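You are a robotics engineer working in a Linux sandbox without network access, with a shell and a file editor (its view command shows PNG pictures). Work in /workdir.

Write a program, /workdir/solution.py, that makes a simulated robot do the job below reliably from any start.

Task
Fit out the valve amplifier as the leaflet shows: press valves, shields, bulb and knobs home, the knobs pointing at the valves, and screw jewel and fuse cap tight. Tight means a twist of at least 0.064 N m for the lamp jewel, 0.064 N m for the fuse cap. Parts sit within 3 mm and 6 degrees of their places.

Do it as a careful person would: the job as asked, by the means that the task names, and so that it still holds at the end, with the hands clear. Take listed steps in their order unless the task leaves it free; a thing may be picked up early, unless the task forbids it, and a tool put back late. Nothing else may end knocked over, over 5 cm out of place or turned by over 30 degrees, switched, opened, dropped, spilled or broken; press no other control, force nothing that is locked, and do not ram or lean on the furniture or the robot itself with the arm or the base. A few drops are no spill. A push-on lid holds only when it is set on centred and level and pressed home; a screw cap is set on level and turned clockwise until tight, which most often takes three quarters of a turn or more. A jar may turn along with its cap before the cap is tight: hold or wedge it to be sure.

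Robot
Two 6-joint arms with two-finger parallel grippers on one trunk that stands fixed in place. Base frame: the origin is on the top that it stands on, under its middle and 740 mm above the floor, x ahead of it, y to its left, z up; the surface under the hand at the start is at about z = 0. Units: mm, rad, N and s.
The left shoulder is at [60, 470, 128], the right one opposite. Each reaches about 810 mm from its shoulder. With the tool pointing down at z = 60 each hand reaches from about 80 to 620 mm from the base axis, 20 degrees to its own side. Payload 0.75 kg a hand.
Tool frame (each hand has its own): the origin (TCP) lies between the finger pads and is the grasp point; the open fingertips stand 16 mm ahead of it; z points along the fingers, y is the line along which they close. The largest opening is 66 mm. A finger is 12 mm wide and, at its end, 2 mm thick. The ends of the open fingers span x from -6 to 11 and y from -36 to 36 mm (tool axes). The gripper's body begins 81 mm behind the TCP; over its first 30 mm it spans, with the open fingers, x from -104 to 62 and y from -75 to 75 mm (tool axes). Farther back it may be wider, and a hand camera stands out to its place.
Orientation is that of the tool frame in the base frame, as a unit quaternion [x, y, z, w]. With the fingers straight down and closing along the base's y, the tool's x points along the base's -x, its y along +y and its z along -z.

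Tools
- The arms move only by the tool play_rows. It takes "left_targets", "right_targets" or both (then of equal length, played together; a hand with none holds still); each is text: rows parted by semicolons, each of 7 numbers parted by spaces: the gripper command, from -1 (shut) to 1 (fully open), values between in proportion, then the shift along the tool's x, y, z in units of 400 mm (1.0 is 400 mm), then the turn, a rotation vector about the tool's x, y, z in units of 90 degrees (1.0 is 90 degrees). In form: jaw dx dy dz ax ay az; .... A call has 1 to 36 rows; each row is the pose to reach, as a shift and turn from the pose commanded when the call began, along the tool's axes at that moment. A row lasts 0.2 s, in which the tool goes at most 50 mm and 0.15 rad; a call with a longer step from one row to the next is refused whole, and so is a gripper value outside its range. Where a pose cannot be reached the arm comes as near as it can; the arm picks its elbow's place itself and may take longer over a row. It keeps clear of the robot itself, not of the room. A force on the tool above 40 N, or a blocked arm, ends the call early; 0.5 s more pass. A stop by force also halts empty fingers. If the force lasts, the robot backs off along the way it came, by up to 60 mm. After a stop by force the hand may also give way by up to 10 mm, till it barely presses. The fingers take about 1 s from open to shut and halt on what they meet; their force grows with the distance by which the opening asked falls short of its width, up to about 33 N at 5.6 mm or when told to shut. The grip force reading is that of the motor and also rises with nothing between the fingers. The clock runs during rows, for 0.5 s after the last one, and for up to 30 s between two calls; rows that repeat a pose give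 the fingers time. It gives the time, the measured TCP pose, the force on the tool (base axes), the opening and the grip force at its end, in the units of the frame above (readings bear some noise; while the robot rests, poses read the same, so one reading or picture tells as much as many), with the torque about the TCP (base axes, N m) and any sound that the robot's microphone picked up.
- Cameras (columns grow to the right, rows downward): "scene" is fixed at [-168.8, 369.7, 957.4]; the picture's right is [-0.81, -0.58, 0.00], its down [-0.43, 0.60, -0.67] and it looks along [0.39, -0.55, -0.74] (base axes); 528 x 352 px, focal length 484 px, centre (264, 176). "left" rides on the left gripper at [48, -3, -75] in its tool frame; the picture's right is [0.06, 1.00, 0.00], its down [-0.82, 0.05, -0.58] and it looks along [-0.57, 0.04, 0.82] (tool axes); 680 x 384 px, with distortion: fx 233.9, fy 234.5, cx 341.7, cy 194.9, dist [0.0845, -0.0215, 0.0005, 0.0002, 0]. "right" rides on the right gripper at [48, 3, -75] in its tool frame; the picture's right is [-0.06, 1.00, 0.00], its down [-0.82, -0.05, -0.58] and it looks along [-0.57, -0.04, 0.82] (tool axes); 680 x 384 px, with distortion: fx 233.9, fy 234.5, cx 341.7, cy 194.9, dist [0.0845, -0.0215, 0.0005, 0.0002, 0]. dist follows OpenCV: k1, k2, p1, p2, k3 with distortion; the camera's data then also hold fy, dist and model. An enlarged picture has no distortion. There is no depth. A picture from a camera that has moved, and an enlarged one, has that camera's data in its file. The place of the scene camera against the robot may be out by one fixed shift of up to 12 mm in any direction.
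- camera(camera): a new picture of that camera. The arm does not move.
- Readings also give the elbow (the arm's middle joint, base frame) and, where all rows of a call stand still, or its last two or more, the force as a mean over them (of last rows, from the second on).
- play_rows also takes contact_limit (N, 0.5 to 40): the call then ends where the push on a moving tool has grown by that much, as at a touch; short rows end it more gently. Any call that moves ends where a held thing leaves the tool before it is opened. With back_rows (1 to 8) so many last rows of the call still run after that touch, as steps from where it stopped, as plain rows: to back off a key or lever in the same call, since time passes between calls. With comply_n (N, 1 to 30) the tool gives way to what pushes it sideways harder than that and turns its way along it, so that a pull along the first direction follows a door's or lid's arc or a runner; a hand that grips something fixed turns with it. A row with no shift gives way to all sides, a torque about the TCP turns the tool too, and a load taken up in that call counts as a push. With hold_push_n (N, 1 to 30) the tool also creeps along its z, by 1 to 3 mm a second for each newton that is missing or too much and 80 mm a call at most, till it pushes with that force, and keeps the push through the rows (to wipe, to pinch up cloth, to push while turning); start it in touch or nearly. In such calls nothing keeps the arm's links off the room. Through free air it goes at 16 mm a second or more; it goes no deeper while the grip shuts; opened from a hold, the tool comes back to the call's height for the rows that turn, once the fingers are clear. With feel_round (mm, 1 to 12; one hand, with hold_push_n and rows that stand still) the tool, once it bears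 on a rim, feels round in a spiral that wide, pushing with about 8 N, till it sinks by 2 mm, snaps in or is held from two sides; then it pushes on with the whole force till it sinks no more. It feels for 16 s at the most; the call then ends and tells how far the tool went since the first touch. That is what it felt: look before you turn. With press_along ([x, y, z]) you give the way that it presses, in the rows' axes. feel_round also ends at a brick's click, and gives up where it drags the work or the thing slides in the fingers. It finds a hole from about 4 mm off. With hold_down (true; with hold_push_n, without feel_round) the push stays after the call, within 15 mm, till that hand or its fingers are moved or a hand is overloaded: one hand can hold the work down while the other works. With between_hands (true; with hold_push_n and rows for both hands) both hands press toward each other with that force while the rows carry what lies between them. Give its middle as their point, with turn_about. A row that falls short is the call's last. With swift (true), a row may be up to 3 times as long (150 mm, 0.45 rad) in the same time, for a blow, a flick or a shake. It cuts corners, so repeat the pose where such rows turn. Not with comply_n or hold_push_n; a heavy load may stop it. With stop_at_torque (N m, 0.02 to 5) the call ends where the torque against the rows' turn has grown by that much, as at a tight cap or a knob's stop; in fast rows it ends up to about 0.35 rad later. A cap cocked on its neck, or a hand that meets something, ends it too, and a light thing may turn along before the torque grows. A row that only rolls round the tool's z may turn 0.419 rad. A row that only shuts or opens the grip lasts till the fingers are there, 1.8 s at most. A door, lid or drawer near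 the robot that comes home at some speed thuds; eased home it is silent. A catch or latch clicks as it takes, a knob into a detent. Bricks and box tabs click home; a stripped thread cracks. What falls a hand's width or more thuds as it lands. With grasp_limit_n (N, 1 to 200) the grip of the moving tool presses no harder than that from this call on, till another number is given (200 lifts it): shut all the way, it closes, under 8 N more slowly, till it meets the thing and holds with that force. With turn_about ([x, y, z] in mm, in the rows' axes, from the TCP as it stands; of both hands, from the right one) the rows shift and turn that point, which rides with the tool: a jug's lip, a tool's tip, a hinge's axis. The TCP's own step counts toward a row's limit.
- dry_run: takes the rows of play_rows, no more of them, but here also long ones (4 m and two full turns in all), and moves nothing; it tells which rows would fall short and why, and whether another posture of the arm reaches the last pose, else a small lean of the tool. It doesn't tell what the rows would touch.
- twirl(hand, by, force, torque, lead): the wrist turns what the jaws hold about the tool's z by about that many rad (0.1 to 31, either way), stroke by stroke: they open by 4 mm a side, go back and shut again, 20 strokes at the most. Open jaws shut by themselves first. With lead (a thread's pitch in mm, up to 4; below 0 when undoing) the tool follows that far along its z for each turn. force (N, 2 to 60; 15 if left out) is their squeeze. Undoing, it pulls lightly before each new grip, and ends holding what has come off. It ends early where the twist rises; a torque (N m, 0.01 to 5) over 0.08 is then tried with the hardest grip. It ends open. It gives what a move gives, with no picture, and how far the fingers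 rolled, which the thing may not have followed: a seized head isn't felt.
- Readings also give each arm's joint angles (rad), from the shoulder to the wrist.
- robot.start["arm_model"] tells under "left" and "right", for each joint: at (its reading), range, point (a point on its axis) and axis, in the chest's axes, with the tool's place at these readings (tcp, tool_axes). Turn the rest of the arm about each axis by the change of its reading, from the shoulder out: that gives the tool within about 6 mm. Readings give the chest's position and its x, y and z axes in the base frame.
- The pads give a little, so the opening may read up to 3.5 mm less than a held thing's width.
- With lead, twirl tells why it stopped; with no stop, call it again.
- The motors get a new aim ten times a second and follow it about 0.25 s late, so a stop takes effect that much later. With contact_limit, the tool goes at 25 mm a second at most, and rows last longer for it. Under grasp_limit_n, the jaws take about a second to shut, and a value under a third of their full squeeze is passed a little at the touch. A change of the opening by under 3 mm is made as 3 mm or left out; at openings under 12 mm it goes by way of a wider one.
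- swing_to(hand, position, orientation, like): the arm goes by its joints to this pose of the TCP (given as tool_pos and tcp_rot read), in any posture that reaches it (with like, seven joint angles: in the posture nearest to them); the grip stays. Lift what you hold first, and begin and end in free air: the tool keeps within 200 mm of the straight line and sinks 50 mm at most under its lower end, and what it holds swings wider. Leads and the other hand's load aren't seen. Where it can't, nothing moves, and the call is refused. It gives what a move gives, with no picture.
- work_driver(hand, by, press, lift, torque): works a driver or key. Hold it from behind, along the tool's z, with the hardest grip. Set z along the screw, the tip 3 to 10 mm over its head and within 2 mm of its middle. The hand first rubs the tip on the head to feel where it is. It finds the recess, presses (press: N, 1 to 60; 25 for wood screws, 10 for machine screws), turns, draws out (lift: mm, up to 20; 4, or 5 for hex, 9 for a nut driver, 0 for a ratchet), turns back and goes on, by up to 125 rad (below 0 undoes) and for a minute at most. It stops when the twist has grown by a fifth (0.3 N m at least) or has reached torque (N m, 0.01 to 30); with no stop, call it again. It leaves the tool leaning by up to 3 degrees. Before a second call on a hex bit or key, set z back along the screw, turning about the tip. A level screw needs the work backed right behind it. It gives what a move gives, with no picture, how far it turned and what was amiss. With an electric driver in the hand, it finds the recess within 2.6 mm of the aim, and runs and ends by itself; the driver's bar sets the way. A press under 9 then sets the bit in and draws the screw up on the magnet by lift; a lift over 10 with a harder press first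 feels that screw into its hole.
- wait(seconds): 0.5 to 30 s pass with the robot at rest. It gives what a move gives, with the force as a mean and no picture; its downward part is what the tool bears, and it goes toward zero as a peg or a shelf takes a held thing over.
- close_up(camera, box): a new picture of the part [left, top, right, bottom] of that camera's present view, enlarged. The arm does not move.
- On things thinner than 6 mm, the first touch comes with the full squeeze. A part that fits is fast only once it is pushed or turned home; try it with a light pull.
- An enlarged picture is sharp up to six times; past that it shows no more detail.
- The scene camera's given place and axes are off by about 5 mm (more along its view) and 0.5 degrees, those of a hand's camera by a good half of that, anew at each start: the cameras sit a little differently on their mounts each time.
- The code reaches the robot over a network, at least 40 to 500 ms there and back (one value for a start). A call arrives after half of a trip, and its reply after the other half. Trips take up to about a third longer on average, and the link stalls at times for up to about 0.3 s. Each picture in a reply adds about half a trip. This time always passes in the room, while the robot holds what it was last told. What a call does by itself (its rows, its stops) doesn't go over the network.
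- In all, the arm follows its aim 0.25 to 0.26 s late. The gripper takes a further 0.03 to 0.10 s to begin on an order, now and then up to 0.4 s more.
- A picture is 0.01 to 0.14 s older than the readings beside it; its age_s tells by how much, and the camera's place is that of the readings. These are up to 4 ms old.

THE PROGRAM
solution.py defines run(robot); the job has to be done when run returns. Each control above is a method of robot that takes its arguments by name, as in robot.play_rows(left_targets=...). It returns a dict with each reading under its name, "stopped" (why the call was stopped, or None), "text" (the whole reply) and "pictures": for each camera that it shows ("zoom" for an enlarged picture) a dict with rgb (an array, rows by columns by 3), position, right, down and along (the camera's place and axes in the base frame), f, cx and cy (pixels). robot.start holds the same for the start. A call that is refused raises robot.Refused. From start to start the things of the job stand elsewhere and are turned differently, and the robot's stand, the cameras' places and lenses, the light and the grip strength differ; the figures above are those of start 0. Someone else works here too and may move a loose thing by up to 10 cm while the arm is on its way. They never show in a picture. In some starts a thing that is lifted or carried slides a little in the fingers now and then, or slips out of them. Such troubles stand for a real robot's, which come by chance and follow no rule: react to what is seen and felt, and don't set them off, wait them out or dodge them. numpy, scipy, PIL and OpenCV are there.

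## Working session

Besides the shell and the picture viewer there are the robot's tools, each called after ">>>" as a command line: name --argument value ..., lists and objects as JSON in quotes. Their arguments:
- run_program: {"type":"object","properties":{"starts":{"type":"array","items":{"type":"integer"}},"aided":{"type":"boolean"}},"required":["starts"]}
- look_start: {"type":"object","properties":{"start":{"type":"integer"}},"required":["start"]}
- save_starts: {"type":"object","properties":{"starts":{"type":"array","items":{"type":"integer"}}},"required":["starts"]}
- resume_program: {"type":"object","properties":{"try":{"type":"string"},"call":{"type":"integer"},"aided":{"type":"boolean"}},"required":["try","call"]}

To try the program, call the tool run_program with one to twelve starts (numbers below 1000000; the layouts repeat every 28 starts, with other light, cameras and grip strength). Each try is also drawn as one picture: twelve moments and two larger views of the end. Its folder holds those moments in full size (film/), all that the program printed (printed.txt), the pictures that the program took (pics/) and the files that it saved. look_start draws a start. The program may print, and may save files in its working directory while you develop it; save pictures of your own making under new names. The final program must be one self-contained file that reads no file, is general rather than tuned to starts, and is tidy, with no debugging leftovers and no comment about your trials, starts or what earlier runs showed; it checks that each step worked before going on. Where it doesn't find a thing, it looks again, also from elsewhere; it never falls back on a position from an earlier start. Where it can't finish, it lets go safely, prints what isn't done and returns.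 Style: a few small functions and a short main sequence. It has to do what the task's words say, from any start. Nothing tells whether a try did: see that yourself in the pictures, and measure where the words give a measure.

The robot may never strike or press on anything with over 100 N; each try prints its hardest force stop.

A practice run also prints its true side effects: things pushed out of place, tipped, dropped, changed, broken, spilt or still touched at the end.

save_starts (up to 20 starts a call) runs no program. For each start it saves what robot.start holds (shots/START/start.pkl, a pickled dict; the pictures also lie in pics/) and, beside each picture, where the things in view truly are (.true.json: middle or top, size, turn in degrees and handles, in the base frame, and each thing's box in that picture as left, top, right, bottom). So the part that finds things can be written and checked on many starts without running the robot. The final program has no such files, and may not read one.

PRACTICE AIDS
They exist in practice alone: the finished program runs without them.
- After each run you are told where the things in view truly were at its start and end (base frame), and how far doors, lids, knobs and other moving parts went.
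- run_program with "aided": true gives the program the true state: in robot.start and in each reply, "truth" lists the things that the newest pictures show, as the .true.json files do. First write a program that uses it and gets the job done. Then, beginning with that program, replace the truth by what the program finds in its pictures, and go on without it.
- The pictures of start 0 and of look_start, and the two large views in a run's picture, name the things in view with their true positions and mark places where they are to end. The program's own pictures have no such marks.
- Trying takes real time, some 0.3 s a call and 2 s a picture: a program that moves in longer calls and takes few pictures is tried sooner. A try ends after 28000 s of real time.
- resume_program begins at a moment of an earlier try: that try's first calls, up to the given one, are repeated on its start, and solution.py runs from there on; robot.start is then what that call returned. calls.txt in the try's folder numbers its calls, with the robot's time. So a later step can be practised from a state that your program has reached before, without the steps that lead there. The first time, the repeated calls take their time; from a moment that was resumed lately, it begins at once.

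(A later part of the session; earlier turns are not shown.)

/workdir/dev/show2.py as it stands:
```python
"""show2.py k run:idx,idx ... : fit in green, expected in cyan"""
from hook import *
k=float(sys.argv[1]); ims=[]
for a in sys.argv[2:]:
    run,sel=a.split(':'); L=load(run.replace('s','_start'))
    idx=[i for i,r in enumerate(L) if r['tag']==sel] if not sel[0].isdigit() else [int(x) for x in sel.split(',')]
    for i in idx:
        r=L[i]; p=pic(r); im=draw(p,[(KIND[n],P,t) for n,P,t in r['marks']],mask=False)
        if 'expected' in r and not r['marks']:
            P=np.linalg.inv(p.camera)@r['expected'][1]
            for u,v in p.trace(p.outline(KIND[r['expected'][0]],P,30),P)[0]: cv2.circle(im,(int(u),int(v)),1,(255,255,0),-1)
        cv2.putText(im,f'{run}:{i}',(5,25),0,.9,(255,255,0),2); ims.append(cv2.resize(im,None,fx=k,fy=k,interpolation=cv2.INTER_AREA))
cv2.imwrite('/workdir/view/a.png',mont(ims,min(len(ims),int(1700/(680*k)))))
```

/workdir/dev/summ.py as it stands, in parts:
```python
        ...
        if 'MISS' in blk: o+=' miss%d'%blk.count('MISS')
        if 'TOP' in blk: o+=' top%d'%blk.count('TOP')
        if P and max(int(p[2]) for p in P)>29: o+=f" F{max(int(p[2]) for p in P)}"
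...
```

>>> run_program --starts '[28,30,31,32,33,34,36,37,38,39,40,41]' --aided true

```text
start 28: the program ran to its end; ended at 1325 s after 812 calls; force stops 0; side effects: none; picture: runs/028_start28/film.png
truly, at the start (base frame, mm): glass fuse middle [365.0, -450.0, 24.0], turned -72.0 degrees; small valve middle [212.0, -6.0, 43.0], turned -86.0 degrees; valve shield middle [277.0, -535.0, 40.0], turned -72.0 degrees; small valve middle [297.0, 0.0, 43.0], turned -86.0 degrees; valve shield middle [353.0, -511.0, 40.0], turned -72.0 degrees; small valve middle [382.0, 6.0, 43.0], turned -86.0 degrees; valve shield middle [429.0, -486.0, 40.0], turned -72.0 degrees; power valve middle [209.0, 48.0, 49.0], turned -86.0 degrees; power valve middle [293.0, 54.0, 49.0], turned -86.0 degrees; rectifier valve middle [378.0, 60.0, 57.0], turned -86.0 degrees; pilot bulb middle [251.0, -487.0, 21.0], turned -72.0 degrees; lamp jewel middle [308.0, -469.0, 20.0], turned -72.0 degrees; fuse cap middle [422.0, -431.0, 17.0], turned -72.0 degrees; pointer knob middle [166.0, -122.0, 8.0], turned -55.0 degrees; pointer knob middle [279.0, -182.0, 8.0], turned -154.0 degrees; pointer knob middle [184.0, -200.0, 8.0], turned -115.0 degrees
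truly, at the end (base frame, mm): valve shield middle [378.0, -130.0, 83.0], turned -2.0 degrees; valve shield middle [378.0, -84.0, 83.0], turned -6.0 degrees; small valve middle [378.0, -176.0, 82.0], turned -158.0 degrees; valve shield middle [378.0, -176.0, 83.0], turned -22.0 degrees; power valve middle [379.0, -228.0, 94.0], turned -113.0 degrees; power valve middle [378.0, -280.0, 94.0], turned -105.0 degrees; rectifier valve middle [377.0, -335.0, 103.0], turned -115.0 degrees; lamp jewel middle [322.0, -301.0, 73.0], turned -42.0 degrees; fuse cap middle [322.0, -343.0, 77.0], turned -49.0 degrees; pointer knob middle [325.0, -126.0, 61.0], turned -89.0 degrees; pointer knob middle [325.0, -258.0, 61.0], turned -90.0 degrees; pointer knob middle [325.0, -214.0, 61.0], turned -90.0 degrees; pointer knob middle [325.0, -82.0, 61.0], turned -90.0 degrees; pointer knob middle [325.0, -170.0, 61.0], turned -90.0 degrees; valve block middle [296.0, 28.0, 10.0], turned -86.0 degrees; brace rest middle [198.0, 448.0, 4.0], turned -90.0 degrees
17 knob: it is askew in the fingers;

start 30: the program ran to its end; ended at 1128 s after 864 calls; force stops 0; side effects: none; picture: runs/028_start30/film.png
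truly, at the start (base frame, mm): glass fuse middle [377.0, -425.0, 24.0], turned -96.0 degrees; small valve middle [196.0, -8.0, 43.0], turned -91.0 degrees; valve shield middle [262.0, -468.0, 40.0], turned -96.0 degrees; small valve middle [281.0, -10.0, 43.0], turned -91.0 degrees; valve shield middle [342.0, -476.0, 40.0], turned -96.0 degrees; small valve middle [366.0, -11.0, 43.0], turned -91.0 degrees; valve shield middle [421.0, -484.0, 40.0], turned -96.0 degrees; power valve middle [197.0, 46.0, 49.0], turned -91.0 degrees; power valve middle [282.0, 44.0, 49.0], turned -91.0 degrees; rectifier valve middle [367.0, 43.0, 57.0], turned -91.0 degrees; pilot bulb middle [258.0, -413.0, 21.0], turned -96.0 degrees; lamp jewel middle [317.0, -419.0, 20.0], turned -96.0 degrees; fuse cap middle [437.0, -432.0, 17.0], turned -96.0 degrees; pointer knob middle [277.0, -189.0, 8.0], turned -97.0 degrees; pointer knob middle [227.0, -103.0, 8.0], turned -153.0 degrees; pointer knob middle [274.0, -233.0, 8.0], turned -79.0 degrees
truly, at the end (base frame, mm): valve shield middle [378.0, -84.0, 83.0], turned -39.0 degrees; valve shield middle [378.0, -130.0, 83.0], turned -40.0 degrees; small valve middle [378.0, -176.0, 82.0], turned -121.0 degrees; valve shield middle [378.0, -176.0, 83.0], turned -42.0 degrees; power valve middle [379.0, -227.0, 95.0], turned -121.0 degrees; power valve middle [378.0, -280.0, 94.0], turned -111.0 degrees; rectifier valve middle [378.0, -334.0, 102.0], turned -121.0 degrees; lamp jewel middle [322.0, -301.0, 73.0], turned -73.0 degrees; fuse cap middle [322.0, -343.0, 77.0], turned -79.0 degrees; pointer knob middle [325.0, -258.0, 61.0], turned -90.0 degrees; pointer knob middle [325.0, -170.0, 61.0], turned -90.0 degrees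; pointer knob middle [325.0, -214.0, 61.0], turned -90.0 degrees; pointer knob middle [325.0, -82.0, 61.0], turned -90.0 degrees; pointer knob middle [325.0, -126.0, 61.0], turned -90.0 degrees; valve block middle [282.0, 18.0, 10.0], turned -91.0 degrees; brace rest middle [198.0, 448.0, 4.0], turned -90.0 degrees

start 31: the program ran to its end; ended at 1784 s after 1037 calls; force stops 0; side effects: none; picture: runs/028_start31/film.png
truly, at the start (base frame, mm): glass fuse middle [355.0, -412.0, 24.0], turned -72.0 degrees; small valve middle [265.0, 6.0, 43.0], turned -85.0 degrees; valve shield middle [266.0, -497.0, 40.0], turned -72.0 degrees; small valve middle [349.0, 14.0, 43.0], turned -85.0 degrees; valve shield middle [343.0, -472.0, 40.0], turned -72.0 degrees; small valve middle [434.0, 22.0, 43.0], turned -85.0 degrees; valve shield middle [419.0, -448.0, 40.0], turned -72.0 degrees; power valve middle [260.0, 60.0, 49.0], turned -85.0 degrees; power valve middle [344.0, 68.0, 49.0], turned -85.0 degrees; rectifier valve middle [429.0, 75.0, 57.0], turned -85.0 degrees; pilot bulb middle [241.0, -448.0, 21.0], turned -72.0 degrees; lamp jewel middle [298.0, -430.0, 20.0], turned -72.0 degrees; fuse cap middle [412.0, -394.0, 17.0], turned -72.0 degrees; pointer knob middle [280.0, -183.0, 8.0], turned -57.0 degrees; pointer knob middle [214.0, -159.0, 8.0], turned -103.0 degrees; pointer knob middle [193.0, -200.0, 8.0], turned -87.0 degrees
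truly, at the end (base frame, mm): valve shield middle [378.0, -130.0, 83.0], turned -11.0 degrees; small valve middle [378.0, -130.0, 82.0], turned -115.0 degrees; valve shield middle [378.0, -84.0, 83.0], turned -22.0 degrees; small valve middle [378.0, -175.0, 82.0], turned -93.0 degrees; valve shield middle [378.0, -176.0, 83.0], turned -22.0 degrees; power valve middle [378.0, -228.0, 94.0], turned -114.0 degrees; power valve middle [378.0, -280.0, 94.0], turned -105.0 degrees; rectifier valve middle [378.0, -335.0, 102.0], turned -114.0 degrees; lamp jewel middle [322.0, -301.0, 73.0], turned -49.0 degrees; fuse cap middle [322.0, -343.0, 77.0], turned -99.0 degrees; pointer knob middle [325.0, -214.0, 61.0], turned -90.0 degrees; pointer knob middle [325.0, -126.0, 61.0], turned -89.0 degrees; pointer knob middle [325.0, -82.0, 61.0], turned -90.0 degrees; pointer knob middle [325.0, -258.0, 61.0], turned -90.0 degrees; pointer knob middle [325.0, -170.0, 61.0], turned -89.0 degrees; spares board middle [335.0, -447.0, 10.0], turned -73.0 degrees
14 knob: it is askew in the fingers; 14 knob: it is askew in the fingers; 15 knob: it is askew in the fingers; 16 knob: it is askew in the fingers; 16 knob: it is askew in the fingers; 17 knob: it is askew in the fingers; 17 knob: it is askew in the fingers;

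start 32: the program ran to its end; ended at 677 s after 143 calls; force stops 0; side effects: none; picture: runs/028_start32/film.png
truly, at the start (base frame, mm): glass fuse middle [354.0, -449.0, 24.0], turned -94.0 degrees; small valve middle [165.0, -3.0, 43.0], turned -93.0 degrees; valve shield middle [240.0, -495.0, 40.0], turned -94.0 degrees; small valve middle [250.0, -7.0, 43.0], turned -93.0 degrees; valve shield middle [320.0, -501.0, 40.0], turned -94.0 degrees; small valve middle [335.0, -12.0, 43.0], turned -93.0 degrees; valve shield middle [400.0, -507.0, 40.0], turned -94.0 degrees; power valve middle [168.0, 51.0, 49.0], turned -93.0 degrees; power valve middle [253.0, 46.0, 49.0], turned -93.0 degrees; rectifier valve middle [338.0, 42.0, 57.0], turned -93.0 degrees; pilot bulb middle [234.0, -441.0, 21.0], turned -94.0 degrees; lamp jewel middle [294.0, -445.0, 20.0], turned -94.0 degrees; fuse cap middle [414.0, -454.0, 17.0], turned -94.0 degrees; pointer knob middle [163.0, -102.0, 8.0], turned -45.0 degrees; pointer knob middle [174.0, -181.0, 8.0], turned -147.0 degrees; pointer knob middle [230.0, -204.0, 8.0], turned -64.0 degrees
truly, at the end (base frame, mm): glass fuse middle [354.0, -449.0, 24.0], turned -94.0 degrees; small valve middle [165.0, -3.0, 43.0], turned -93.0 degrees; valve shield middle [240.0, -495.0, 40.0], turned -94.0 degrees; small valve middle [250.0, -7.0, 43.0], turned -93.0 degrees; valve shield middle [320.0, -501.0, 40.0], turned -94.0 degrees; small valve middle [335.0, -12.0, 43.0], turned -93.0 degrees; valve shield middle [400.0, -507.0, 40.0], turned -94.0 degrees; power valve middle [168.0, 51.0, 49.0], turned -93.0 degrees; power valve middle [253.0, 46.0, 49.0], turned -93.0 degrees; rectifier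 valve middle [338.0, 42.0, 57.0], turned -93.0 degrees; lamp jewel middle [294.0, -445.0, 20.0], turned -94.0 degrees; fuse cap middle [414.0, -454.0, 17.0], turned -94.0 degrees; pointer knob middle [163.0, -102.0, 8.0], turned -45.0 degrees; pointer knob middle [174.0, -181.0, 8.0], turned -147.0 degrees; pointer knob middle [230.0, -204.0, 8.0], turned -64.0 degrees; pointer knob middle [207.0, -259.0, 8.0], turned -6.0 degrees
0 small valve: it is not where it was seen; 0 small valve: it is not where it was seen; 0 small valve: it is not where it was seen; 0 small valve: it is not where it was seen; 0 small valve: it is not where it was seen; 0 FAILED
1 small valve: it is not where it was seen; 1 small valve: it is not where it was seen; 1 small valve: it is not where it was seen; 1 small valve: it is not where it was seen; 1 small valve: it is not where it was seen; 1 FAILED

start 33: the program ran to its end; ended at 1372 s after 992 calls; force stops 0; side effects: none; picture: runs/028_start33/film.png
truly, at the start (base frame, mm): glass fuse middle [363.0, -469.0, 24.0], turned -120.0 degrees; small valve middle [231.0, -12.0, 43.0], turned -81.0 degrees; valve shield middle [240.0, -462.0, 40.0], turned -120.0 degrees; small valve middle [315.0, 1.0, 43.0], turned -81.0 degrees; valve shield middle [310.0, -501.0, 40.0], turned -120.0 degrees; small valve middle [398.0, 15.0, 43.0], turned -81.0 degrees; valve shield middle [379.0, -541.0, 40.0], turned -120.0 degrees; power valve middle [222.0, 41.0, 49.0], turned -81.0 degrees; power valve middle [306.0, 55.0, 49.0], turned -81.0 degrees; rectifier valve middle [390.0, 68.0, 57.0], turned -81.0 degrees; pilot bulb middle [258.0, -410.0, 21.0], turned -120.0 degrees; lamp jewel middle [311.0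, -440.0, 20.0], turned -120.0 degrees; fuse cap middle [415.0, -499.0, 17.0], turned -120.0 degrees; pointer knob middle [236.0, -90.0, 8.0], turned -60.0 degrees; pointer knob middle [174.0, -254.0, 8.0], turned -155.0 degrees; pointer knob middle [258.0, -147.0, 8.0], turned -53.0 degrees
truly, at the end (base frame, mm): valve shield middle [378.0, -84.0, 83.0], turned -73.0 degrees; valve shield middle [378.0, -130.0, 83.0], turned -60.0 degrees; small valve middle [378.0, -176.0, 82.0], turned -102.0 degrees; valve shield middle [378.0, -176.0, 83.0], turned -60.0 degrees; power valve middle [378.0, -228.0, 94.0], turned -111.0 degrees; power valve middle [378.0, -280.0, 94.0], turned -101.0 degrees; rectifier valve middle [378.0, -334.0, 102.0], turned -111.0 degrees; lamp jewel middle [322.0, -301.0, 73.0], turned -97.0 degrees; fuse cap middle [322.0, -343.0, 77.0], turned -89.0 degrees; pointer knob middle [325.0, -126.0, 61.0], turned -90.0 degrees; pointer knob middle [325.0, -214.0, 61.0], turned -90.0 degrees; pointer knob middle [325.0, -258.0, 61.0], turned -90.0 degrees; pointer knob middle [325.0, -82.0, 61.0], turned -90.0 degrees; pointer knob middle [325.0, -170.0, 61.0], turned -91.0 degrees; valve block middle [310.0, 29.0, 10.0], turned -81.0 degrees; brace rest middle [198.0, 448.0, 4.0], turned -90.0 degrees
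13 knob: it does not go into its place; 14 knob: it is askew in the fingers; 15 knob: it is not where it was seen;

start 34: the program ran to its end; ended at 1251 s after 840 calls; force stops 0; side effects: none; picture: runs/028_start34/film.png
truly, at the start (base frame, mm): glass fuse middle [350.0, -400.0, 24.0], turned -87.0 degrees; small valve middle [286.0, -11.0, 43.0], turned -94.0 degrees; valve shield middle [243.0, -459.0, 40.0], turned -87.0 degrees; small valve middle [371.0, -16.0, 43.0], turned -94.0 degrees; valve shield middle [322.0, -455.0, 40.0], turned -87.0 degrees; small valve middle [456.0, -22.0, 43.0], turned -94.0 degrees; valve shield middle [402.0, -451.0, 40.0], turned -87.0 degrees; power valve middle [290.0, 43.0, 49.0], turned -94.0 degrees; power valve middle [374.0, 38.0, 49.0], turned -94.0 degrees; rectifier valve middle [459.0, 32.0, 57.0], turned -94.0 degrees; lamp jewel middle [290.0, -403.0, 20.0], turned -87.0 degrees; fuse cap middle [410.0, -397.0, 17.0], turned -87.0 degrees; pointer knob middle [230.0, -95.0, 8.0], turned -59.0 degrees; pointer knob middle [205.0, -155.0, 8.0], turned -112.0 degrees; pointer knob middle [282.0, -269.0, 8.0], turned -100.0 degrees; pointer knob middle [247.0, -222.0, 8.0], turned -21.0 degrees
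truly, at the end (base frame, mm): valve shield middle [378.0, -176.0, 83.0], turned -38.0 degrees; small valve middle [378.0, -130.0, 82.0], turned -114.0 degrees; valve shield middle [378.0, -130.0, 83.0], turned -38.0 degrees; small valve middle [378.0, -176.0, 82.0], turned -104.0 degrees; valve shield middle [378.0, -84.0, 83.0], turned -39.0 degrees; power valve middle [377.0, -228.0, 95.0], turned -124.0 degrees; power valve middle [378.0, -280.0, 94.0], turned -114.0 degrees; rectifier valve middle [376.0, -335.0, 103.0], turned -114.0 degrees; lamp jewel middle [322.0, -301.0, 73.0], turned -77.0 degrees; fuse cap middle [322.0, -343.0, 77.0], turned -92.0 degrees; pointer knob middle [325.0, -126.0, 61.0], turned -90.0 degrees; pointer knob middle [325.0, -170.0, 61.0], turned -90.0 degrees; pointer knob middle [325.0, -258.0, 61.0], turned -89.0 degrees; pointer knob middle [325.0, -82.0, 61.0], turned -90.0 degrees; pointer knob middle [325.0, -214.0, 61.0], turned -90.0 degrees; spares board middle [322.0, -428.0, 10.0], turned -87.0 degrees

start 36: the program ran to its end; ended at 851 s after 345 calls; force stops 0; side effects: none; picture: runs/028_start36/film.png
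truly, at the start (base frame, mm): glass fuse middle [353.0, -463.0, 24.0], turned -95.0 degrees; small valve middle [282.0, 10.0, 43.0], turned -92.0 degrees; valve shield middle [238.0, -507.0, 40.0], turned -95.0 degrees; small valve middle [366.0, 6.0, 43.0], turned -92.0 degrees; valve shield middle [318.0, -514.0, 40.0], turned -95.0 degrees; small valve middle [451.0, 3.0, 43.0], turned -92.0 degrees; valve shield middle [398.0, -522.0, 40.0], turned -95.0 degrees; power valve middle [284.0, 64.0, 49.0], turned -92.0 degrees; power valve middle [369.0, 60.0, 49.0], turned -92.0 degrees; rectifier valve middle [454.0, 57.0, 57.0], turned -92.0 degrees; lamp jewel middle [293.0, -458.0, 20.0], turned -95.0 degrees; fuse cap middle [413.0, -469.0, 17.0], turned -95.0 degrees; pointer knob middle [163.0, -180.0, 8.0], turned -61.0 degrees; pointer knob middle [244.0, -158.0, 8.0], turned -108.0 degrees; pointer knob middle [279.0, -247.0, 8.0], turned -82.0 degrees; pointer knob middle [192.0, -264.0, 8.0], turned -28.0 degrees
truly, at the end (base frame, mm): glass fuse middle [353.0, -463.0, 24.0], turned -95.0 degrees; small valve middle [377.0, -85.0, 82.0], turned -123.0 degrees; valve shield middle [238.0, -507.0, 40.0], turned -95.0 degrees; small valve middle [348.0, -176.0, 60.0], turned -46.0 degrees; valve shield middle [318.0, -514.0, 40.0], turned -95.0 degrees; small valve middle [344.0, -141.0, 63.0], turned -72.0 degrees; valve shield middle [398.0, -522.0, 40.0], turned -95.0 degrees; power valve middle [284.0, 64.0, 49.0], turned -93.0 degrees; power valve middle [369.0, 60.0, 49.0], turned -93.0 degrees; rectifier valve middle [454.0, 57.0, 57.0], turned -93.0 degrees; lamp jewel middle [293.0, -458.0, 20.0], turned -95.0 degrees; fuse cap middle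 [413.0, -469.0, 17.0], turned -95.0 degrees; pointer knob middle [163.0, -180.0, 8.0], turned -61.0 degrees; pointer knob middle [244.0, -158.0, 8.0], turned -108.0 degrees; pointer knob middle [279.0, -247.0, 8.0], turned -82.0 degrees; pointer knob middle [192.0, -264.0, 8.0], turned -28.0 degrees
1 small valve: it does not snap home; 1 small valve: it does not snap home; 1 small valve: it was not found; 1 small valve: it was not found; 1 small valve: it was not found; 1 FAILED
2 small valve: it was not found; 2 small valve: it was not found; 2 small valve: it was not found; 2 small valve: it was not found; 2 small valve: it was not found; 2 FAILED

start 37: the program ran to its end; ended at 1144 s after 819 calls; force stops 0; side effects: none; picture: runs/028_start37/film.png
truly, at the start (base frame, mm): glass fuse middle [320.0, -409.0, 24.0], turned -100.0 degrees; small valve middle [218.0, 7.0, 43.0], turned -101.0 degrees; valve shield middle [203.0, -442.0, 40.0], turned -100.0 degrees; small valve middle [302.0, -9.0, 43.0], turned -101.0 degrees; valve shield middle [281.0, -456.0, 40.0], turned -100.0 degrees; small valve middle [385.0, -25.0, 43.0], turned -101.0 degrees; valve shield middle [360.0, -471.0, 40.0], turned -100.0 degrees; power valve middle [229.0, 60.0, 49.0], turned -101.0 degrees; power valve middle [312.0, 44.0, 49.0], turned -101.0 degrees; rectifier valve middle [396.0, 28.0, 57.0], turned -101.0 degrees; pilot bulb middle [202.0, -387.0, 21.0], turned -100.0 degrees; lamp jewel middle [261.0, -398.0, 20.0], turned -100.0 degrees; fuse cap middle [380.0, -420.0, 17.0], turned -100.0 degrees; pointer knob middle [162.0, -117.0, 8.0], turned -43.0 degrees; pointer knob middle [255.0, -155.0, 8.0], turned -138.0 degrees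; pointer knob middle [196.0, -209.0, 8.0], turned -82.0 degrees
truly, at the end (base frame, mm): small valve middle [378.0, -84.0, 82.0], turned -122.0 degrees; valve shield middle [378.0, -130.0, 83.0], turned -62.0 degrees; valve shield middle [378.0, -176.0, 83.0], turned -40.0 degrees; valve shield middle [378.0, -84.0, 83.0], turned -38.0 degrees; power valve middle [378.0, -228.0, 94.0], turned -131.0 degrees; power valve middle [378.0, -280.0, 94.0], turned -111.0 degrees; rectifier valve middle [376.0, -335.0, 103.0], turned -131.0 degrees; lamp jewel middle [322.0, -301.0, 73.0], turned -88.0 degrees; fuse cap middle [322.0, -343.0, 77.0], turned -94.0 degrees; pointer knob middle [325.0, -82.0, 61.0], turned -90.0 degrees; pointer knob middle [325.0, -258.0, 61.0], turned -90.0 degrees; pointer knob middle [325.0, -170.0, 61.0], turned -90.0 degrees; pointer knob middle [325.0, -126.0, 61.0], turned -90.0 degrees; pointer knob middle [325.0, -214.0, 61.0], turned -90.0 degrees; spares board middle [288.0, -429.0, 10.0], turned -101.0 degrees; valve block middle [307.0, 19.0, 10.0], turned -101.0 degrees

start 38: the program ran to its end; ended at 1452 s after 894 calls; force stops 0; side effects: none; picture: runs/028_start38/film.png
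truly, at the start (base frame, mm): glass fuse middle [361.0, -418.0, 24.0], turned -90.0 degrees; small valve middle [252.0, 12.0, 43.0], turned -101.0 degrees; valve shield middle [251.0, -471.0, 40.0], turned -90.0 degrees; small valve middle [336.0, -4.0, 43.0], turned -101.0 degrees; valve shield middle [331.0, -471.0, 40.0], turned -90.0 degrees; small valve middle [419.0, -21.0, 43.0], turned -101.0 degrees; valve shield middle [411.0, -472.0, 40.0], turned -90.0 degrees; power valve middle [262.0, 65.0, 49.0], turned -101.0 degrees; power valve middle [346.0, 49.0, 49.0], turned -101.0 degrees; rectifier valve middle [429.0, 33.0, 57.0], turned -101.0 degrees; lamp jewel middle [301.0, -417.0, 20.0], turned -90.0 degrees; fuse cap middle [421.0, -418.0, 17.0], turned -90.0 degrees; pointer knob middle [209.0, -95.0, 8.0], turned -52.0 degrees; pointer knob middle [242.0, -148.0, 8.0], turned -154.0 degrees; pointer knob middle [258.0, -200.0, 8.0], turned -67.0 degrees; pointer knob middle [193.0, -193.0, 8.0], turned -13.0 degrees
truly, at the end (base frame, mm): valve shield middle [378.0, -176.0, 83.0], turned -40.0 degrees; small valve middle [378.0, -130.0, 82.0], turned -111.0 degrees; valve shield middle [378.0, -130.0, 83.0], turned -40.0 degrees; valve shield middle [378.0, -84.0, 83.0], turned -41.0 degrees; power valve middle [377.0, -281.0, 95.0], turned -121.0 degrees; power valve middle [378.0, -228.0, 94.0], turned -115.0 degrees; rectifier valve middle [378.0, -334.0, 102.0], turned -121.0 degrees; lamp jewel middle [322.0, -301.0, 73.0], turned -67.0 degrees; fuse cap middle [322.0, -343.0, 77.0], turned -97.0 degrees; pointer knob middle [325.0, -170.0, 61.0], turned -89.0 degrees; pointer knob middle [325.0, -258.0, 61.0], turned -90.0 degrees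; pointer knob middle [325.0, -214.0, 61.0], turned -90.0 degrees; pointer knob middle [325.0, -82.0, 61.0], turned -90.0 degrees; pointer knob middle [325.0, -126.0, 61.0], turned -90.0 degrees; ukulele leaflet middle [617.0, 440.0, 133.0], turned -90.0 degrees; valve block middle [341.0, 23.0, 10.0], turned -101.0 degrees
16 knob: it is askew in the fingers; 16 knob: it is askew in the fingers; 17 knob: it is askew in the fingers;

start 39: the program ran to its end; ended at 1751 s after 1024 calls; force stops 0; side effects: none; picture: runs/028_start39/film.png
truly, at the start (base frame, mm): glass fuse middle [388.0, -401.0, 24.0], turned -82.0 degrees; small valve middle [180.0, 20.0, 43.0], turned -89.0 degrees; valve shield middle [286.0, -469.0, 40.0], turned -82.0 degrees; small valve middle [265.0, 21.0, 43.0], turned -89.0 degrees; valve shield middle [365.0, -458.0, 40.0], turned -82.0 degrees; small valve middle [350.0, 22.0, 43.0], turned -89.0 degrees; valve shield middle [445.0, -447.0, 40.0], turned -82.0 degrees; power valve middle [180.0, 74.0, 49.0], turned -89.0 degrees; power valve middle [265.0, 75.0, 49.0], turned -89.0 degrees; rectifier valve middle [350.0, 76.0, 57.0], turned -89.0 degrees; pilot bulb middle [269.0, -417.0, 21.0], turned -82.0 degrees; lamp jewel middle [328.0, -409.0, 20.0], turned -82.0 degrees; fuse cap middle [447.0, -392.0, 17.0], turned -82.0 degrees; pointer knob middle [147.0, -220.0, 8.0], turned -91.0 degrees; pointer knob middle [193.0, -111.0, 8.0], turned -153.0 degrees; pointer knob middle [225.0, -201.0, 8.0], turned -81.0 degrees
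truly, at the end (base frame, mm): valve shield middle [378.0, -84.0, 83.0], turned -40.0 degrees; small valve middle [378.0, -84.0, 82.0], turned -119.0 degrees; valve shield middle [378.0, -130.0, 83.0], turned -39.0 degrees; small valve middle [378.0, -130.0, 82.0], turned -101.0 degrees; valve shield middle [378.0, -176.0, 83.0], turned -75.0 degrees; power valve middle [379.0, -228.0, 95.0], turned 179.0 degrees; power valve middle [379.0, -281.0, 95.0], turned -109.0 degrees; rectifier valve middle [377.0, -335.0, 103.0], turned -120.0 degrees; lamp jewel middle [322.0, -301.0, 73.0], turned -56.0 degrees; fuse cap middle [322.0, -343.0, 77.0], turned -132.0 degrees; pointer knob middle [325.0, -170.0, 61.0], turned -90.0 degrees; pointer knob middle [325.0, -257.0, 61.0], turned -62.0 degrees; pointer knob middle [325.0, -126.0, 61.0], turned -90.0 degrees; pointer knob middle [325.0, -82.0, 61.0], turned -89.0 degrees; pointer knob middle [325.0, -214.0, 61.0], turned -88.0 degrees; spares board middle [361.0, -432.0, 10.0], turned -82.0 degrees
2 small valve: it was not found; 15 knob: it is askew in the fingers; 17 knob: it is askew in the fingers; 17 knob: it does not snap home; 17 knob: it is not where it was seen; 17 knob: it was not found; 17 knob: it was not found; 17 FAILED

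start 40: the program ran to its end; ended at 1258 s after 896 calls; force stops 0; side effects: none; picture: runs/028_start40/film.png
truly, at the start (base frame, mm): glass fuse middle [374.0, -435.0, 24.0], turned -96.0 degrees; small valve middle [210.0, 18.0, 43.0], turned -89.0 degrees; valve shield middle [259.0, -477.0, 40.0], turned -96.0 degrees; small valve middle [295.0, 20.0, 43.0], turned -89.0 degrees; valve shield middle [338.0, -485.0, 40.0], turned -96.0 degrees; small valve middle [380.0, 22.0, 43.0], turned -89.0 degrees; valve shield middle [418.0, -494.0, 40.0], turned -96.0 degrees; power valve middle [208.0, 72.0, 49.0], turned -89.0 degrees; power valve middle [293.0, 74.0, 49.0], turned -89.0 degrees; rectifier valve middle [378.0, 76.0, 57.0], turned -89.0 degrees; lamp jewel middle [314.0, -428.0, 20.0], turned -96.0 degrees; fuse cap middle [433.0, -441.0, 17.0], turned -96.0 degrees; pointer knob middle [160.0, -194.0, 8.0], turned -96.0 degrees; pointer knob middle [287.0, -166.0, 8.0], turned -141.0 degrees; pointer knob middle [206.0, -127.0, 8.0], turned -109.0 degrees; pointer knob middle [266.0, -248.0, 8.0], turned -1.0 degrees
truly, at the end (base frame, mm): valve shield middle [378.0, -84.0, 83.0], turned -41.0 degrees; valve shield middle [378.0, -130.0, 83.0], turned -41.0 degrees; valve shield middle [378.0, -176.0, 83.0], turned -42.0 degrees; power valve middle [378.0, -228.0, 94.0], turned -118.0 degrees; power valve middle [378.0, -280.0, 94.0], turned -109.0 degrees; rectifier valve middle [377.0, -335.0, 102.0], turned -119.0 degrees; lamp jewel middle [322.0, -301.0, 73.0], turned -75.0 degrees; fuse cap middle [322.0, -343.0, 77.0], turned -63.0 degrees; pointer knob middle [325.0, -126.0, 61.0], turned -90.0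 degrees; pointer knob middle [325.0, -258.0, 61.0], turned -90.0 degrees; pointer knob middle [325.0, -170.0, 61.0], turned -90.0 degrees; pointer knob middle [325.0, -214.0, 61.0], turned -90.0 degrees; pointer knob middle [325.0, -82.0, 61.0], turned -90.0 degrees; ukulele leaflet middle [617.0, 440.0, 133.0], turned -90.0 degrees; valve block middle [294.0, 48.0, 10.0], turned -88.0 degrees; spares board middle [342.0, -458.0, 10.0], turned -96.0 degrees
16 knob: it is askew in the fingers; 17 knob: it is askew in the fingers;

start 41: the program ran to its end; ended at 1688 s after 951 calls; force stops 0; side effects: none; picture: runs/028_start41/film.png
truly, at the start (base frame, mm): glass fuse middle [329.0, -455.0, 24.0], turned -88.0 degrees; small valve middle [261.0, 19.0, 43.0], turned -100.0 degrees; valve shield middle [221.0, -512.0, 40.0], turned -88.0 degrees; small valve middle [345.0, 4.0, 43.0], turned -100.0 degrees; valve shield middle [301.0, -510.0, 40.0], turned -88.0 degrees; small valve middle [429.0, -11.0, 43.0], turned -100.0 degrees; valve shield middle [381.0, -507.0, 40.0], turned -88.0 degrees; power valve middle [271.0, 72.0, 49.0], turned -100.0 degrees; power valve middle [355.0, 57.0, 49.0], turned -100.0 degrees; rectifier valve middle [438.0, 42.0, 57.0], turned -100.0 degrees; lamp jewel middle [269.0, -457.0, 20.0], turned -88.0 degrees; fuse cap middle [389.0, -453.0, 17.0], turned -88.0 degrees; pointer knob middle [279.0, -206.0, 8.0], turned -33.0 degrees; pointer knob middle [239.0, -134.0, 8.0], turned -143.0 degrees; pointer knob middle [220.0, -208.0, 8.0], turned -52.0 degrees; pointer knob middle [186.0, -264.0, 8.0], turned -1.0 degrees
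truly, at the end (base frame, mm): valve shield middle [378.0, -176.0, 83.0], turned -41.0 degrees; small valve middle [378.0, -130.0, 82.0], turned -110.0 degrees; valve shield middle [378.0, -84.0, 83.0], turned -40.0 degrees; valve shield middle [378.0, -130.0, 83.0], turned -41.0 degrees; power valve middle [379.0, -228.0, 95.0], turned -131.0 degrees; power valve middle [379.0, -280.0, 94.0], turned -120.0 degrees; rectifier valve middle [378.0, -335.0, 102.0], turned -120.0 degrees; lamp jewel middle [322.0, -301.0, 73.0], turned -57.0 degrees; fuse cap middle [322.0, -343.0, 77.0], turned -65.0 degrees; pointer knob middle [325.0, -258.0, 61.0], turned -90.0 degrees; pointer knob middle [325.0, -214.0, 61.0], turned -90.0 degrees; pointer knob middle [325.0, -82.0, 61.0], turned -90.0 degrees; pointer knob middle [325.0, -126.0, 61.0], turned -90.0 degrees; pointer knob middle [325.0, -170.0, 61.0], turned -90.0 degrees; ukulele leaflet middle [617.0, 440.0, 133.0], turned -90.0 degrees; valve block middle [351.0, 32.0, 10.0], turned -100.0 degrees
9 bulb: it is not rightly between the fingers; 9 bulb: it is not rightly between the fingers; 9 bulb: it is not rightly between the fingers; 9 bulb: it is not rightly between the fingers; 9 bulb: it is not rightly between the fingers; 9 FAILED
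17 knob: it is askew in the fingers;
```

```bash
cd /workdir; python dev/summ.py 028
```

```text
028_start28 t ['1201'] 8: e0.1,-0.1,2.6/1 | 10: top2 s9 T-0.05 STOP2 | 12: top2 s10 T-0.10 STOP2 | 14: e-0.7,0.6,0.7/3 | 15: e-0.2,44.0,-30.7/0 | 17: [is askew in the fingers]
028_start30 t ['1088'] 1: e2.2,-0.2,0.9/1 | 2: e2.0,-0.2,0.9/1 | 4: e0.9,-0.3,-2.7/1 | 6: e2.7,-0.6,1.0/1 | 8: e1.8,-0.1,0.9/1 | 10: top2 s9 T-0.12 STOP2 | 12: top2 s10 T0.00 STOP2 | 13: miss4 | 14: e-0.1,43.6,-30.3/0 miss4 | 16: miss2 | 17: e-0.9,0.0,-1.7/4
028_start31 t ['1598'] 0: e0.6,0.7,2.4/1 | 1: e1.9,0.3,2.6/1 | 10: top2 s9 T-0.15 STOP2 | 12: e2.3,0.1,-0.2/1 top2 s10 T-0.12 STOP2 | 14: [is askew in the fingers] [is askew in the fingers] | 15: e-0.0,44.0,-30.9/0 [is askew in the fingers] | 16: [is askew in the fingers] [is askew in the fingers] | 17: [is askew in the fingers] [is askew in the fingers]
028_start32 t ['397'] 0: [is not where it was seen] [is not where it was seen] [is not where it was seen] [is not where it was seen] [is not where it was seen] FAILED | 1: [is not where it was seen] [is not where it was seen] [is not where it was seen] [is not where it was seen] [is not where it was seen] FAILED
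028_start33 t ['1315'] 8: e1.9,-0.3,1.8/1 | 10: top2 s9 T-0.03 STOP2 | 12: top2 s10 T-0.07 STOP2 | 13: e-2.0,0.3,1.2/0 miss11 [does not go into its place] | 14: [is askew in the fingers] | 15: e-0.9,44.5,-30.3/0 [is not where it was seen] | 17: miss2
028_start34 t ['1138'] 1: e-0.8,-0.3,2.9/1 | 10: top2 s9 T-0.16 STOP2 | 12: e-1.9,-0.5,0.7/0 top2 s10 T-0.05 STOP2 | 16: e-0.4,44.2,-32.4/0 | 17: miss8
028_start36 t ['572'] 1: e0.4,0.2,3.8/1 miss1 top4 F31 [does not snap home] [does not snap home] [was not found] [was not found] [was not found] FAILED | 2: [was not found] [was not found] [was not found] [was not found] [was not found] FAILED
028_start37 t ['1097'] 9: miss2 | 10: top2 s9 T-0.14 STOP2 | 12: top2 s10 T-0.14 STOP2 | 13: miss2 | 16: e-1.4,44.6,-30.9/0
028_start38 t ['1322'] 5: e-0.0,-0.1,-2.7/1 | 8: e-1.3,0.2,5.1/1 | 10: top2 s9 T-0.15 STOP2 | 12: top2 s10 T-0.10 STOP2 | 13: e-1.0,0.5,-0.8/3 | 14: e-1.6,44.6,-31.5/0 | 15: e-1.1,0.4,-0.4/3 | 16: [is askew in the fingers] [is askew in the fingers] | 17: e-0.6,-0.1,-0.7/3 [is askew in the fingers]
028_start39 t ['1248'] 0: e-0.9,-0.1,3.7/2 | 1: e-1.2,0.5,2.5/1 | 2: e-1.7,0.6,3.5/1 [was not found] | 4: e0.2,1.6,0.5/1 | 6: e1.2,0.6,2.8/2 | 7: e-1.1,1.1,4.3/1 | 10: top2 s9 T-0.12 STOP2 | 12: top2 s10 T-0.15 STOP2 | 13: e-1.5,-0.0,-0.1/3 | 14: e-1.7,-0.2,2.9/1 | 15: [is askew in the fingers] | 16: e0.9,-0.2,0.3/5 | 17: e2.2,-4.3,1.4/0 miss10 top2 F37 [is askew in the fingers] [does not snap home] [is not where it was seen] [was not found] [was not found] FAILED
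028_start40 t ['1151'] 4: e1.9,-0.1,0.2/1 | 9: miss2 | 10: top2 s9 T-0.11 STOP2 | 12: top2 s10 T-0.17 STOP2 | 13: e-39.8,-83.1,-84.0/0 | 16: miss2 top2 STOP2 [is askew in the fingers] | 17: [is askew in the fingers]
028_start41 t ['1564'] 6: e2.0,-0.2,1.2/1 | 9: top2 STOP2 [is not rightly between the finge] [is not rightly between the finge] [is not rightly between the finge] [is not rightly between the finge] [is not rightly between the finge] FAILED | 10: top2 s9 T-0.14 STOP2 | 12: top2 s10 T-0.11 STOP2 | 15: e-0.6,43.4,-31.4/0 miss4 | 16: miss4 | 17: [is askew in the fingers]
```

```bash
cd /workdir && sed -i "s/if 'TOP' in blk: o+=' top%d'%blk.count('TOP')/if '  TOP' in blk: o+=' top%d'%blk.count('  TOP')/" dev/summ.py; head -24 runs/028_start32/trace.txt | cut -c1-150; echo; awk '/^== 1 /,/^== 2 /' runs/028_start36/trace.txt | cut -c1-110 | head -64; python dev/show2.py .6 028s32:12,13,14,9 028s36:16,17,18,19
```

```text
    23 lookout z 128.9 yaw -0 err 2.4 2.5 4.9 0.2 0.5 push 0 F [ 1  0 -2] T 0.00 o 65.9
    24 lookout z 255.2 yaw -89 err 1.4 2.8 5.2 0.8 -0.6 push 0 F [-5 -2 -4] T 0.05 o 65.9
    26 lookout z 246.4 yaw 0 err 0.9 1.3 6.4 0.2 0.5 push 0 F [-1 -3 -3] T -0.05 o 65.9
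    28 lookout z 216.9 yaw 91 err -0.7 1.7 6.9 0.5 0.3 push 0 F [-3 -4 -3] T -0.04 o 65.9
  survey [('sh', 50, -285), ('sh', -30, -276), ('sh', -105, -266), ('je', -52, -220), ('fu', 68, -232), ('bu', -109, -215), ('fu', 6, -226), ('kn', -2
== 0 call 29 t 74
small valve (0, 126)
    30 take z 130.8 yaw 82 err -1.0 1.7 6.8 0.5 0.6 push 0 F [-1 -5 -1] T 0.00 o 65.9
  pic13 take like 0.00 crisp 0.06 at [-225.   207.2  -38.5] head 0 tilt 0.0
  pic13 take like 0.06 crisp 0.10 at [-231.9  204.3  -38.5] head 0 tilt 0.0
TROUBLE small valve: it is not where it was seen
    32 letgo z 186.8 yaw 82 err -0.9 1.0 6.8 0.5 1.0 push 0 F [-1 -4 -2] T 0.02 o 65.9
    33 letgo z 188.2 yaw 82 err -0.7 0.6 8.2 0.5 0.8 push 0 F [-2 -5 -2] T 0.03 o 65.9
    34 lookout z 255.7 yaw -89 err 1.6 2.6 5.7 0.6 -0.6 push 0 F [-5 -3 -4] T 0.03 o 65.9
    36 lookout z 246.6 yaw 0 err 0.4 0.3 6.6 0.2 0.3 push 0 F [-1 -4 -3] T -0.03 o 65.9
    38 lookout z 217.6 yaw 90 err -0.4 1.3 7.6 0.4 0.7 push 0 F [-3 -2 -2] T -0.02 o 65.9
  survey [('sh', 50, -285), ('sh', -30, -276), ('sh', -104, -266), ('je', -52, -221), ('fu', 68, -232), ('bu', -109, -215), ('fu', 6, -227), ('kn', -2
    40 take z 130.6 yaw 82 err -1.3 0.8 6.6 0.7 0.7 push 0 F [-2 -5 -1] T 0.02 o 65.9
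  pic17 take like 0.01 crisp 0.07 at [-224.3  208.3  -38.5] head 0 tilt 0.0
  pic17 take like 0.02 crisp 0.12 at [-234.2  197.7  -38.5] head 0 tilt 0.0
TROUBLE small valve: it is not where it was seen
    42 letgo z 188.7 yaw 82 err -0.9 0.6 8.7 0.5 0.9 push 0 F [-1 -5 -3] T 0.02 o 65.9
    43 letgo z 189.0 yaw 82 err -0.8 0.8 9.0 0.5 0.9 push 0 F [ 0 -5 -4] T -0.04 o 65.9
    44 lookout z 254.9 yaw -69 err 0.9 2.6 4.9 0.6 -0.5 push 0 F [-2 -2 -4] T 0.07 o 65.9

== 1 call 61 t 119
small valve (0, 80)
    62 take z 129.4 yaw 50 err 0.4 2.6 5.4 0.0 0.9 push 0 F [-4 -5 -3] T -0.03 o 28.1
    63 take z 131.8 yaw 58 err -3.0 3.2 7.8 0.4 1.0 push 0 F [4 6 2] T -0.01 o 28.1
  pic16 take like 0.81 crisp 0.94 at [-11.5 217.  -38.5] head 0 tilt 0.0
  pic16 take like 0.81 crisp 0.94 at [-11.5 217.  -38.5] head 0 tilt 0.0
    66 take z 128.9 yaw 60 err -1.5 5.6 4.9 0.3 1.0 push 0 F [-5 -8 -4] T 0.00 o 32.4
    67 take z 46.8 yaw 61 err -2.8 3.8 4.2 0.5 0.7 push 0 F [0 2 2] T -0.04 o 32.4
    68 take z 32.2 yaw 60 err 0.3 0.6 1.7 0.4 0.7 push 0 F [0 0 2] T 0.00 o 32.4
  pic17 take like 0.68 crisp 0.80 at [-11.7 217.1 -38.5] head 0 tilt 0.0
  pic17 take like 0.68 crisp 0.80 at [-11.7 217.1 -38.5] head 0 tilt 0.0
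    70 take z 25.7 yaw 60 err 0.3 -0.4 0.2 0.3 0.7 push 0 F [1 2 2] T 0.03 o 32.4
    71 take z 1.5 yaw 60 err 0.4 0.7 1.6 0.4 0.8 push 0 F [1 0 2] T 0.02 o 32.4
    72 take z -14.4 yaw 61 err 0.2 0.6 1.1 0.5 0.8 push 0 F [0 2 2] T 0.01 o 32.4
    74 take z -1.3 yaw 60 err 0.4 0.8 4.2 0.5 1.1 push 0 F [ 1  1 -4] T -0.03 o 19.1
    75 take z 24.9 yaw 60 err 0.2 0.6 5.4 0.4 1.2 push 0 F [ 1  1 -3] T 0.00 o 19.1
  took, opening 19.1 held [ 8.1  0.  35.5] grasp [-12. 217. -15.  60.  10.] yaw 50 head 0
    76 hover z 148.9 yaw 60 err -7.6 -3.7 24.9 0.3 2.4 push 0 F [-3 -7 -4] T -0.02 o 19.1
    77 hover z 129.8 yaw 50 err -3.4 3.1 5.8 0.4 0.9 push 0 F [5 5 2] T 0.00 o 19.1
    78 hover z 50.2 yaw 50 err -1.0 3.1 5.8 0.2 0.7 push 0 F [0 0 1] T 0.00 o 19.1
    79 hover z 32.5 yaw 50 err -0.0 2.1 3.1 0.3 0.8 push 0 F [0 1 2] T 0.02 o 19.1
  seat [ 0.   0.  -0.  50.  10.8] tip [ 8.1  0.  35.5] opening 19.1 TRUE 0.4,0.2,3.8/1
    81 lead z 23.0 yaw 50 err -0.4 0.0 0.6 0.5 0.8 push 0 F [0 0 2] T -0.01 o 19.1
    82 lead z 18.6 yaw 50 err -0.3 -0.1 1.2 0.5 0.8 push 0 F [0 1 2] T -0.01 o 19.1
    83 lead z 13.6 yaw 50 err -0.1 0.1 1.2 0.5 0.8 push 0 F [0 1 3] T 0.00 o 19.1
    84 lead z 10.8 yaw 51 err -0.0 0.5 -0.1 0.5 0.8 push 0 F [-1  0  2] T 0.04 o 19.1
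    85 lead z 9.1 yaw 51 err 0.6 1.0 -0.3 0.5 0.8 push 0 F [1 2 2] T 0.01 o 19.1
    86 lead z 7.2 yaw 51 err 0.0 0.3 -0.7 0.5 0.8 push 0 F [0 1 2] T -0.01 o 19.1
    87 lead z 5.2 yaw 51 err 0.5 0.3 -1.2 0.5 0.8 push 0 F [-1  1  2] T 0.04 o 19.1
  led in
    88 press z 4.0 yaw 51 err 0.9 0.1 0.6 0.5 0.8 push 0 F [-1 -3 10] T 0.02 o 19.1
    89 press z 3.9 yaw 51 err 0.9 0.1 0.9 0.5 0.8 push 11 F [-2 -2 20] T 0.00 o 19.1
    90 press z 2.5 yaw 51 err 0.3 -0.5 -0.4 0.7 0.6 push 22 F [-2 -2 28] T 0.06 o 19.1
    91 press z -5.4 yaw 51 err -3.6 -5.0 -6.9 0.8 -0.7 push 30 F [-5 -6 31] T -0.05 o 19.1
    92 letgo z -5.0 yaw 51 err -4.1 -5.2 -6.5 0.6 -0.9 push 0 F [-10 -11   6] T -0.04 o 19.1
    94 letgo z 83.6 yaw 50 err 2.0 0.9 2.1 0.2 1.1 push 0 F [ 0  1 -4] T -0.03 o 28.1
  TOP
    95 top z 130.1 yaw 50 err -1.7 4.0 6.1 0.2 1.1 push 0 F [ 1  0 -2] T 0.00 o 28.1
    96 top z 128.9 yaw 50 err -1.2 4.3 4.9 0.1 0.9 push 0 F [-4 -4 -3] T 0.02 o 28.1
    98 top z 94.4 yaw 50 err -1.7 4.4 4.7 0.1 0.9 push 0 F [0 0 2] T -0.04 o 0.0
    99 top z 82.9 yaw 50 err -0.8 0.6 3.2 0.4 0.9 push 0 F [0 1 2] T -0.02 o 0.0
    100 top z 75.5 yaw 50 err 0.4 -0.6 1.8 0.4 0.9 push 0 F [0 1 2] T 0.01 o 0.0
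    101 top z 68.9 yaw 50 err 0.4 -0.7 0.2 0.5 0.8 push 0 F [1 0 2] T 0.03 o 0.0
    102 press z 66.5 yaw 50 err 0.9 -0.4 0.8 0.5 0.9 push 0 F [0 0 2] T 0.04 o 0.0
    103 press z 63.4 yaw 50 err 1.6 0.3 0.7 0.3 0.9 push 0 F [1 1 2] T 0.02 o 0.0
    104 press z 60.0 yaw 50 err 1.4 0.4 0.3 0.5 0.8 push 0 F [1 0 2] T 0.02 o 0.0
    105 press z 58.0 yaw 50 err 1.8 0.9 1.3 0.5 0.8 push 0 F [0 1 2] T -0.01 o 0.0
    106 press z 54.4 yaw 50 err 1.8 1.4 0.7 0.4 0.9 push 0 F [1 1 2] T 0.03 o 0.0
    107 press z 50.8 yaw 51 err 1.3 0.8 0.1 0.5 0.9 push 0 F [2 0 2] T 0.01 o 0.0
    108 press z 82.7 yaw 50 err 0.2 0.2 3.0 0.4 1.0 push 0 F [ 2  0 -3] T -0.01 o 0.0
  TOP
    109 top z 132.9 yaw 50 err -0.7 2.4 8.9 0.0 1.1 push 0 F [ 2  0 -3] T 0.00 o 0.0
    110 top z 134.8 yaw 50 err -0.9 3.2 10.8 0.1 1.3 push 0 F [-2 -3 -2] T 0.01 o 0.0
    112 top z 95.1 yaw 50 err -1.1 3.9 5.4 0.1 0.7 push 0 F [1 0 1] T 0.04 o 0.0
    113 top z 82.1 yaw 50 err -1.9 3.0 2.4 0.4 0.8 push 0 F [0 0 2] T -0.01 o 0.0
    114 top z 75.3 yaw 50 err -0.4 0.3 1.6 0.4 0.7 push 0 F [1 1 1] T 0.01 o 0.0
    115 top z 70.0 yaw 50 err 0.2 -0.3 1.3 0.5 0.8 push 0 F [ 0 -1  3] T -0.03 o 0.0
    116 press z 66.5 yaw 50 err -0.1 -1.0 0.8 0.5 0.8 push 0 F [0 1 2] T 0.06 o 0.0
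    117 press z 62.7 yaw 50 err 0.3 -0.6 0.0 0.5 0.8 push 0 F [0 0 2] T 0.02 o 0.0
    118 press z 59.5 yaw 50 err 0.1 -0.9 -0.2 0.5 0.8 push 0 F [1 0 3] T -0.01 o 0.0
    119 press z 56.5 yaw 51 err -0.4 -1.6 -0.2 0.7 0.6 push 0 F [0 0 2] T -0.01 o 0.0
    120 press z 54.0 yaw 51 err -0.5 -1.6 0.3 0.7 0.8 push 0 F [0 1 2] T 0.02 o 0.0
    121 press z 51.7 yaw 51 err 0.2 -1.4 1.0 0.7 0.8 push 0 F [1 0 2] T 0.01 o 0.0
    122 press z 83.2 yaw 51 err 1.1 -0.6 3.5 0.6 0.9 push 0 F [ 0  1 -3] T -0.03 o 0.0
```

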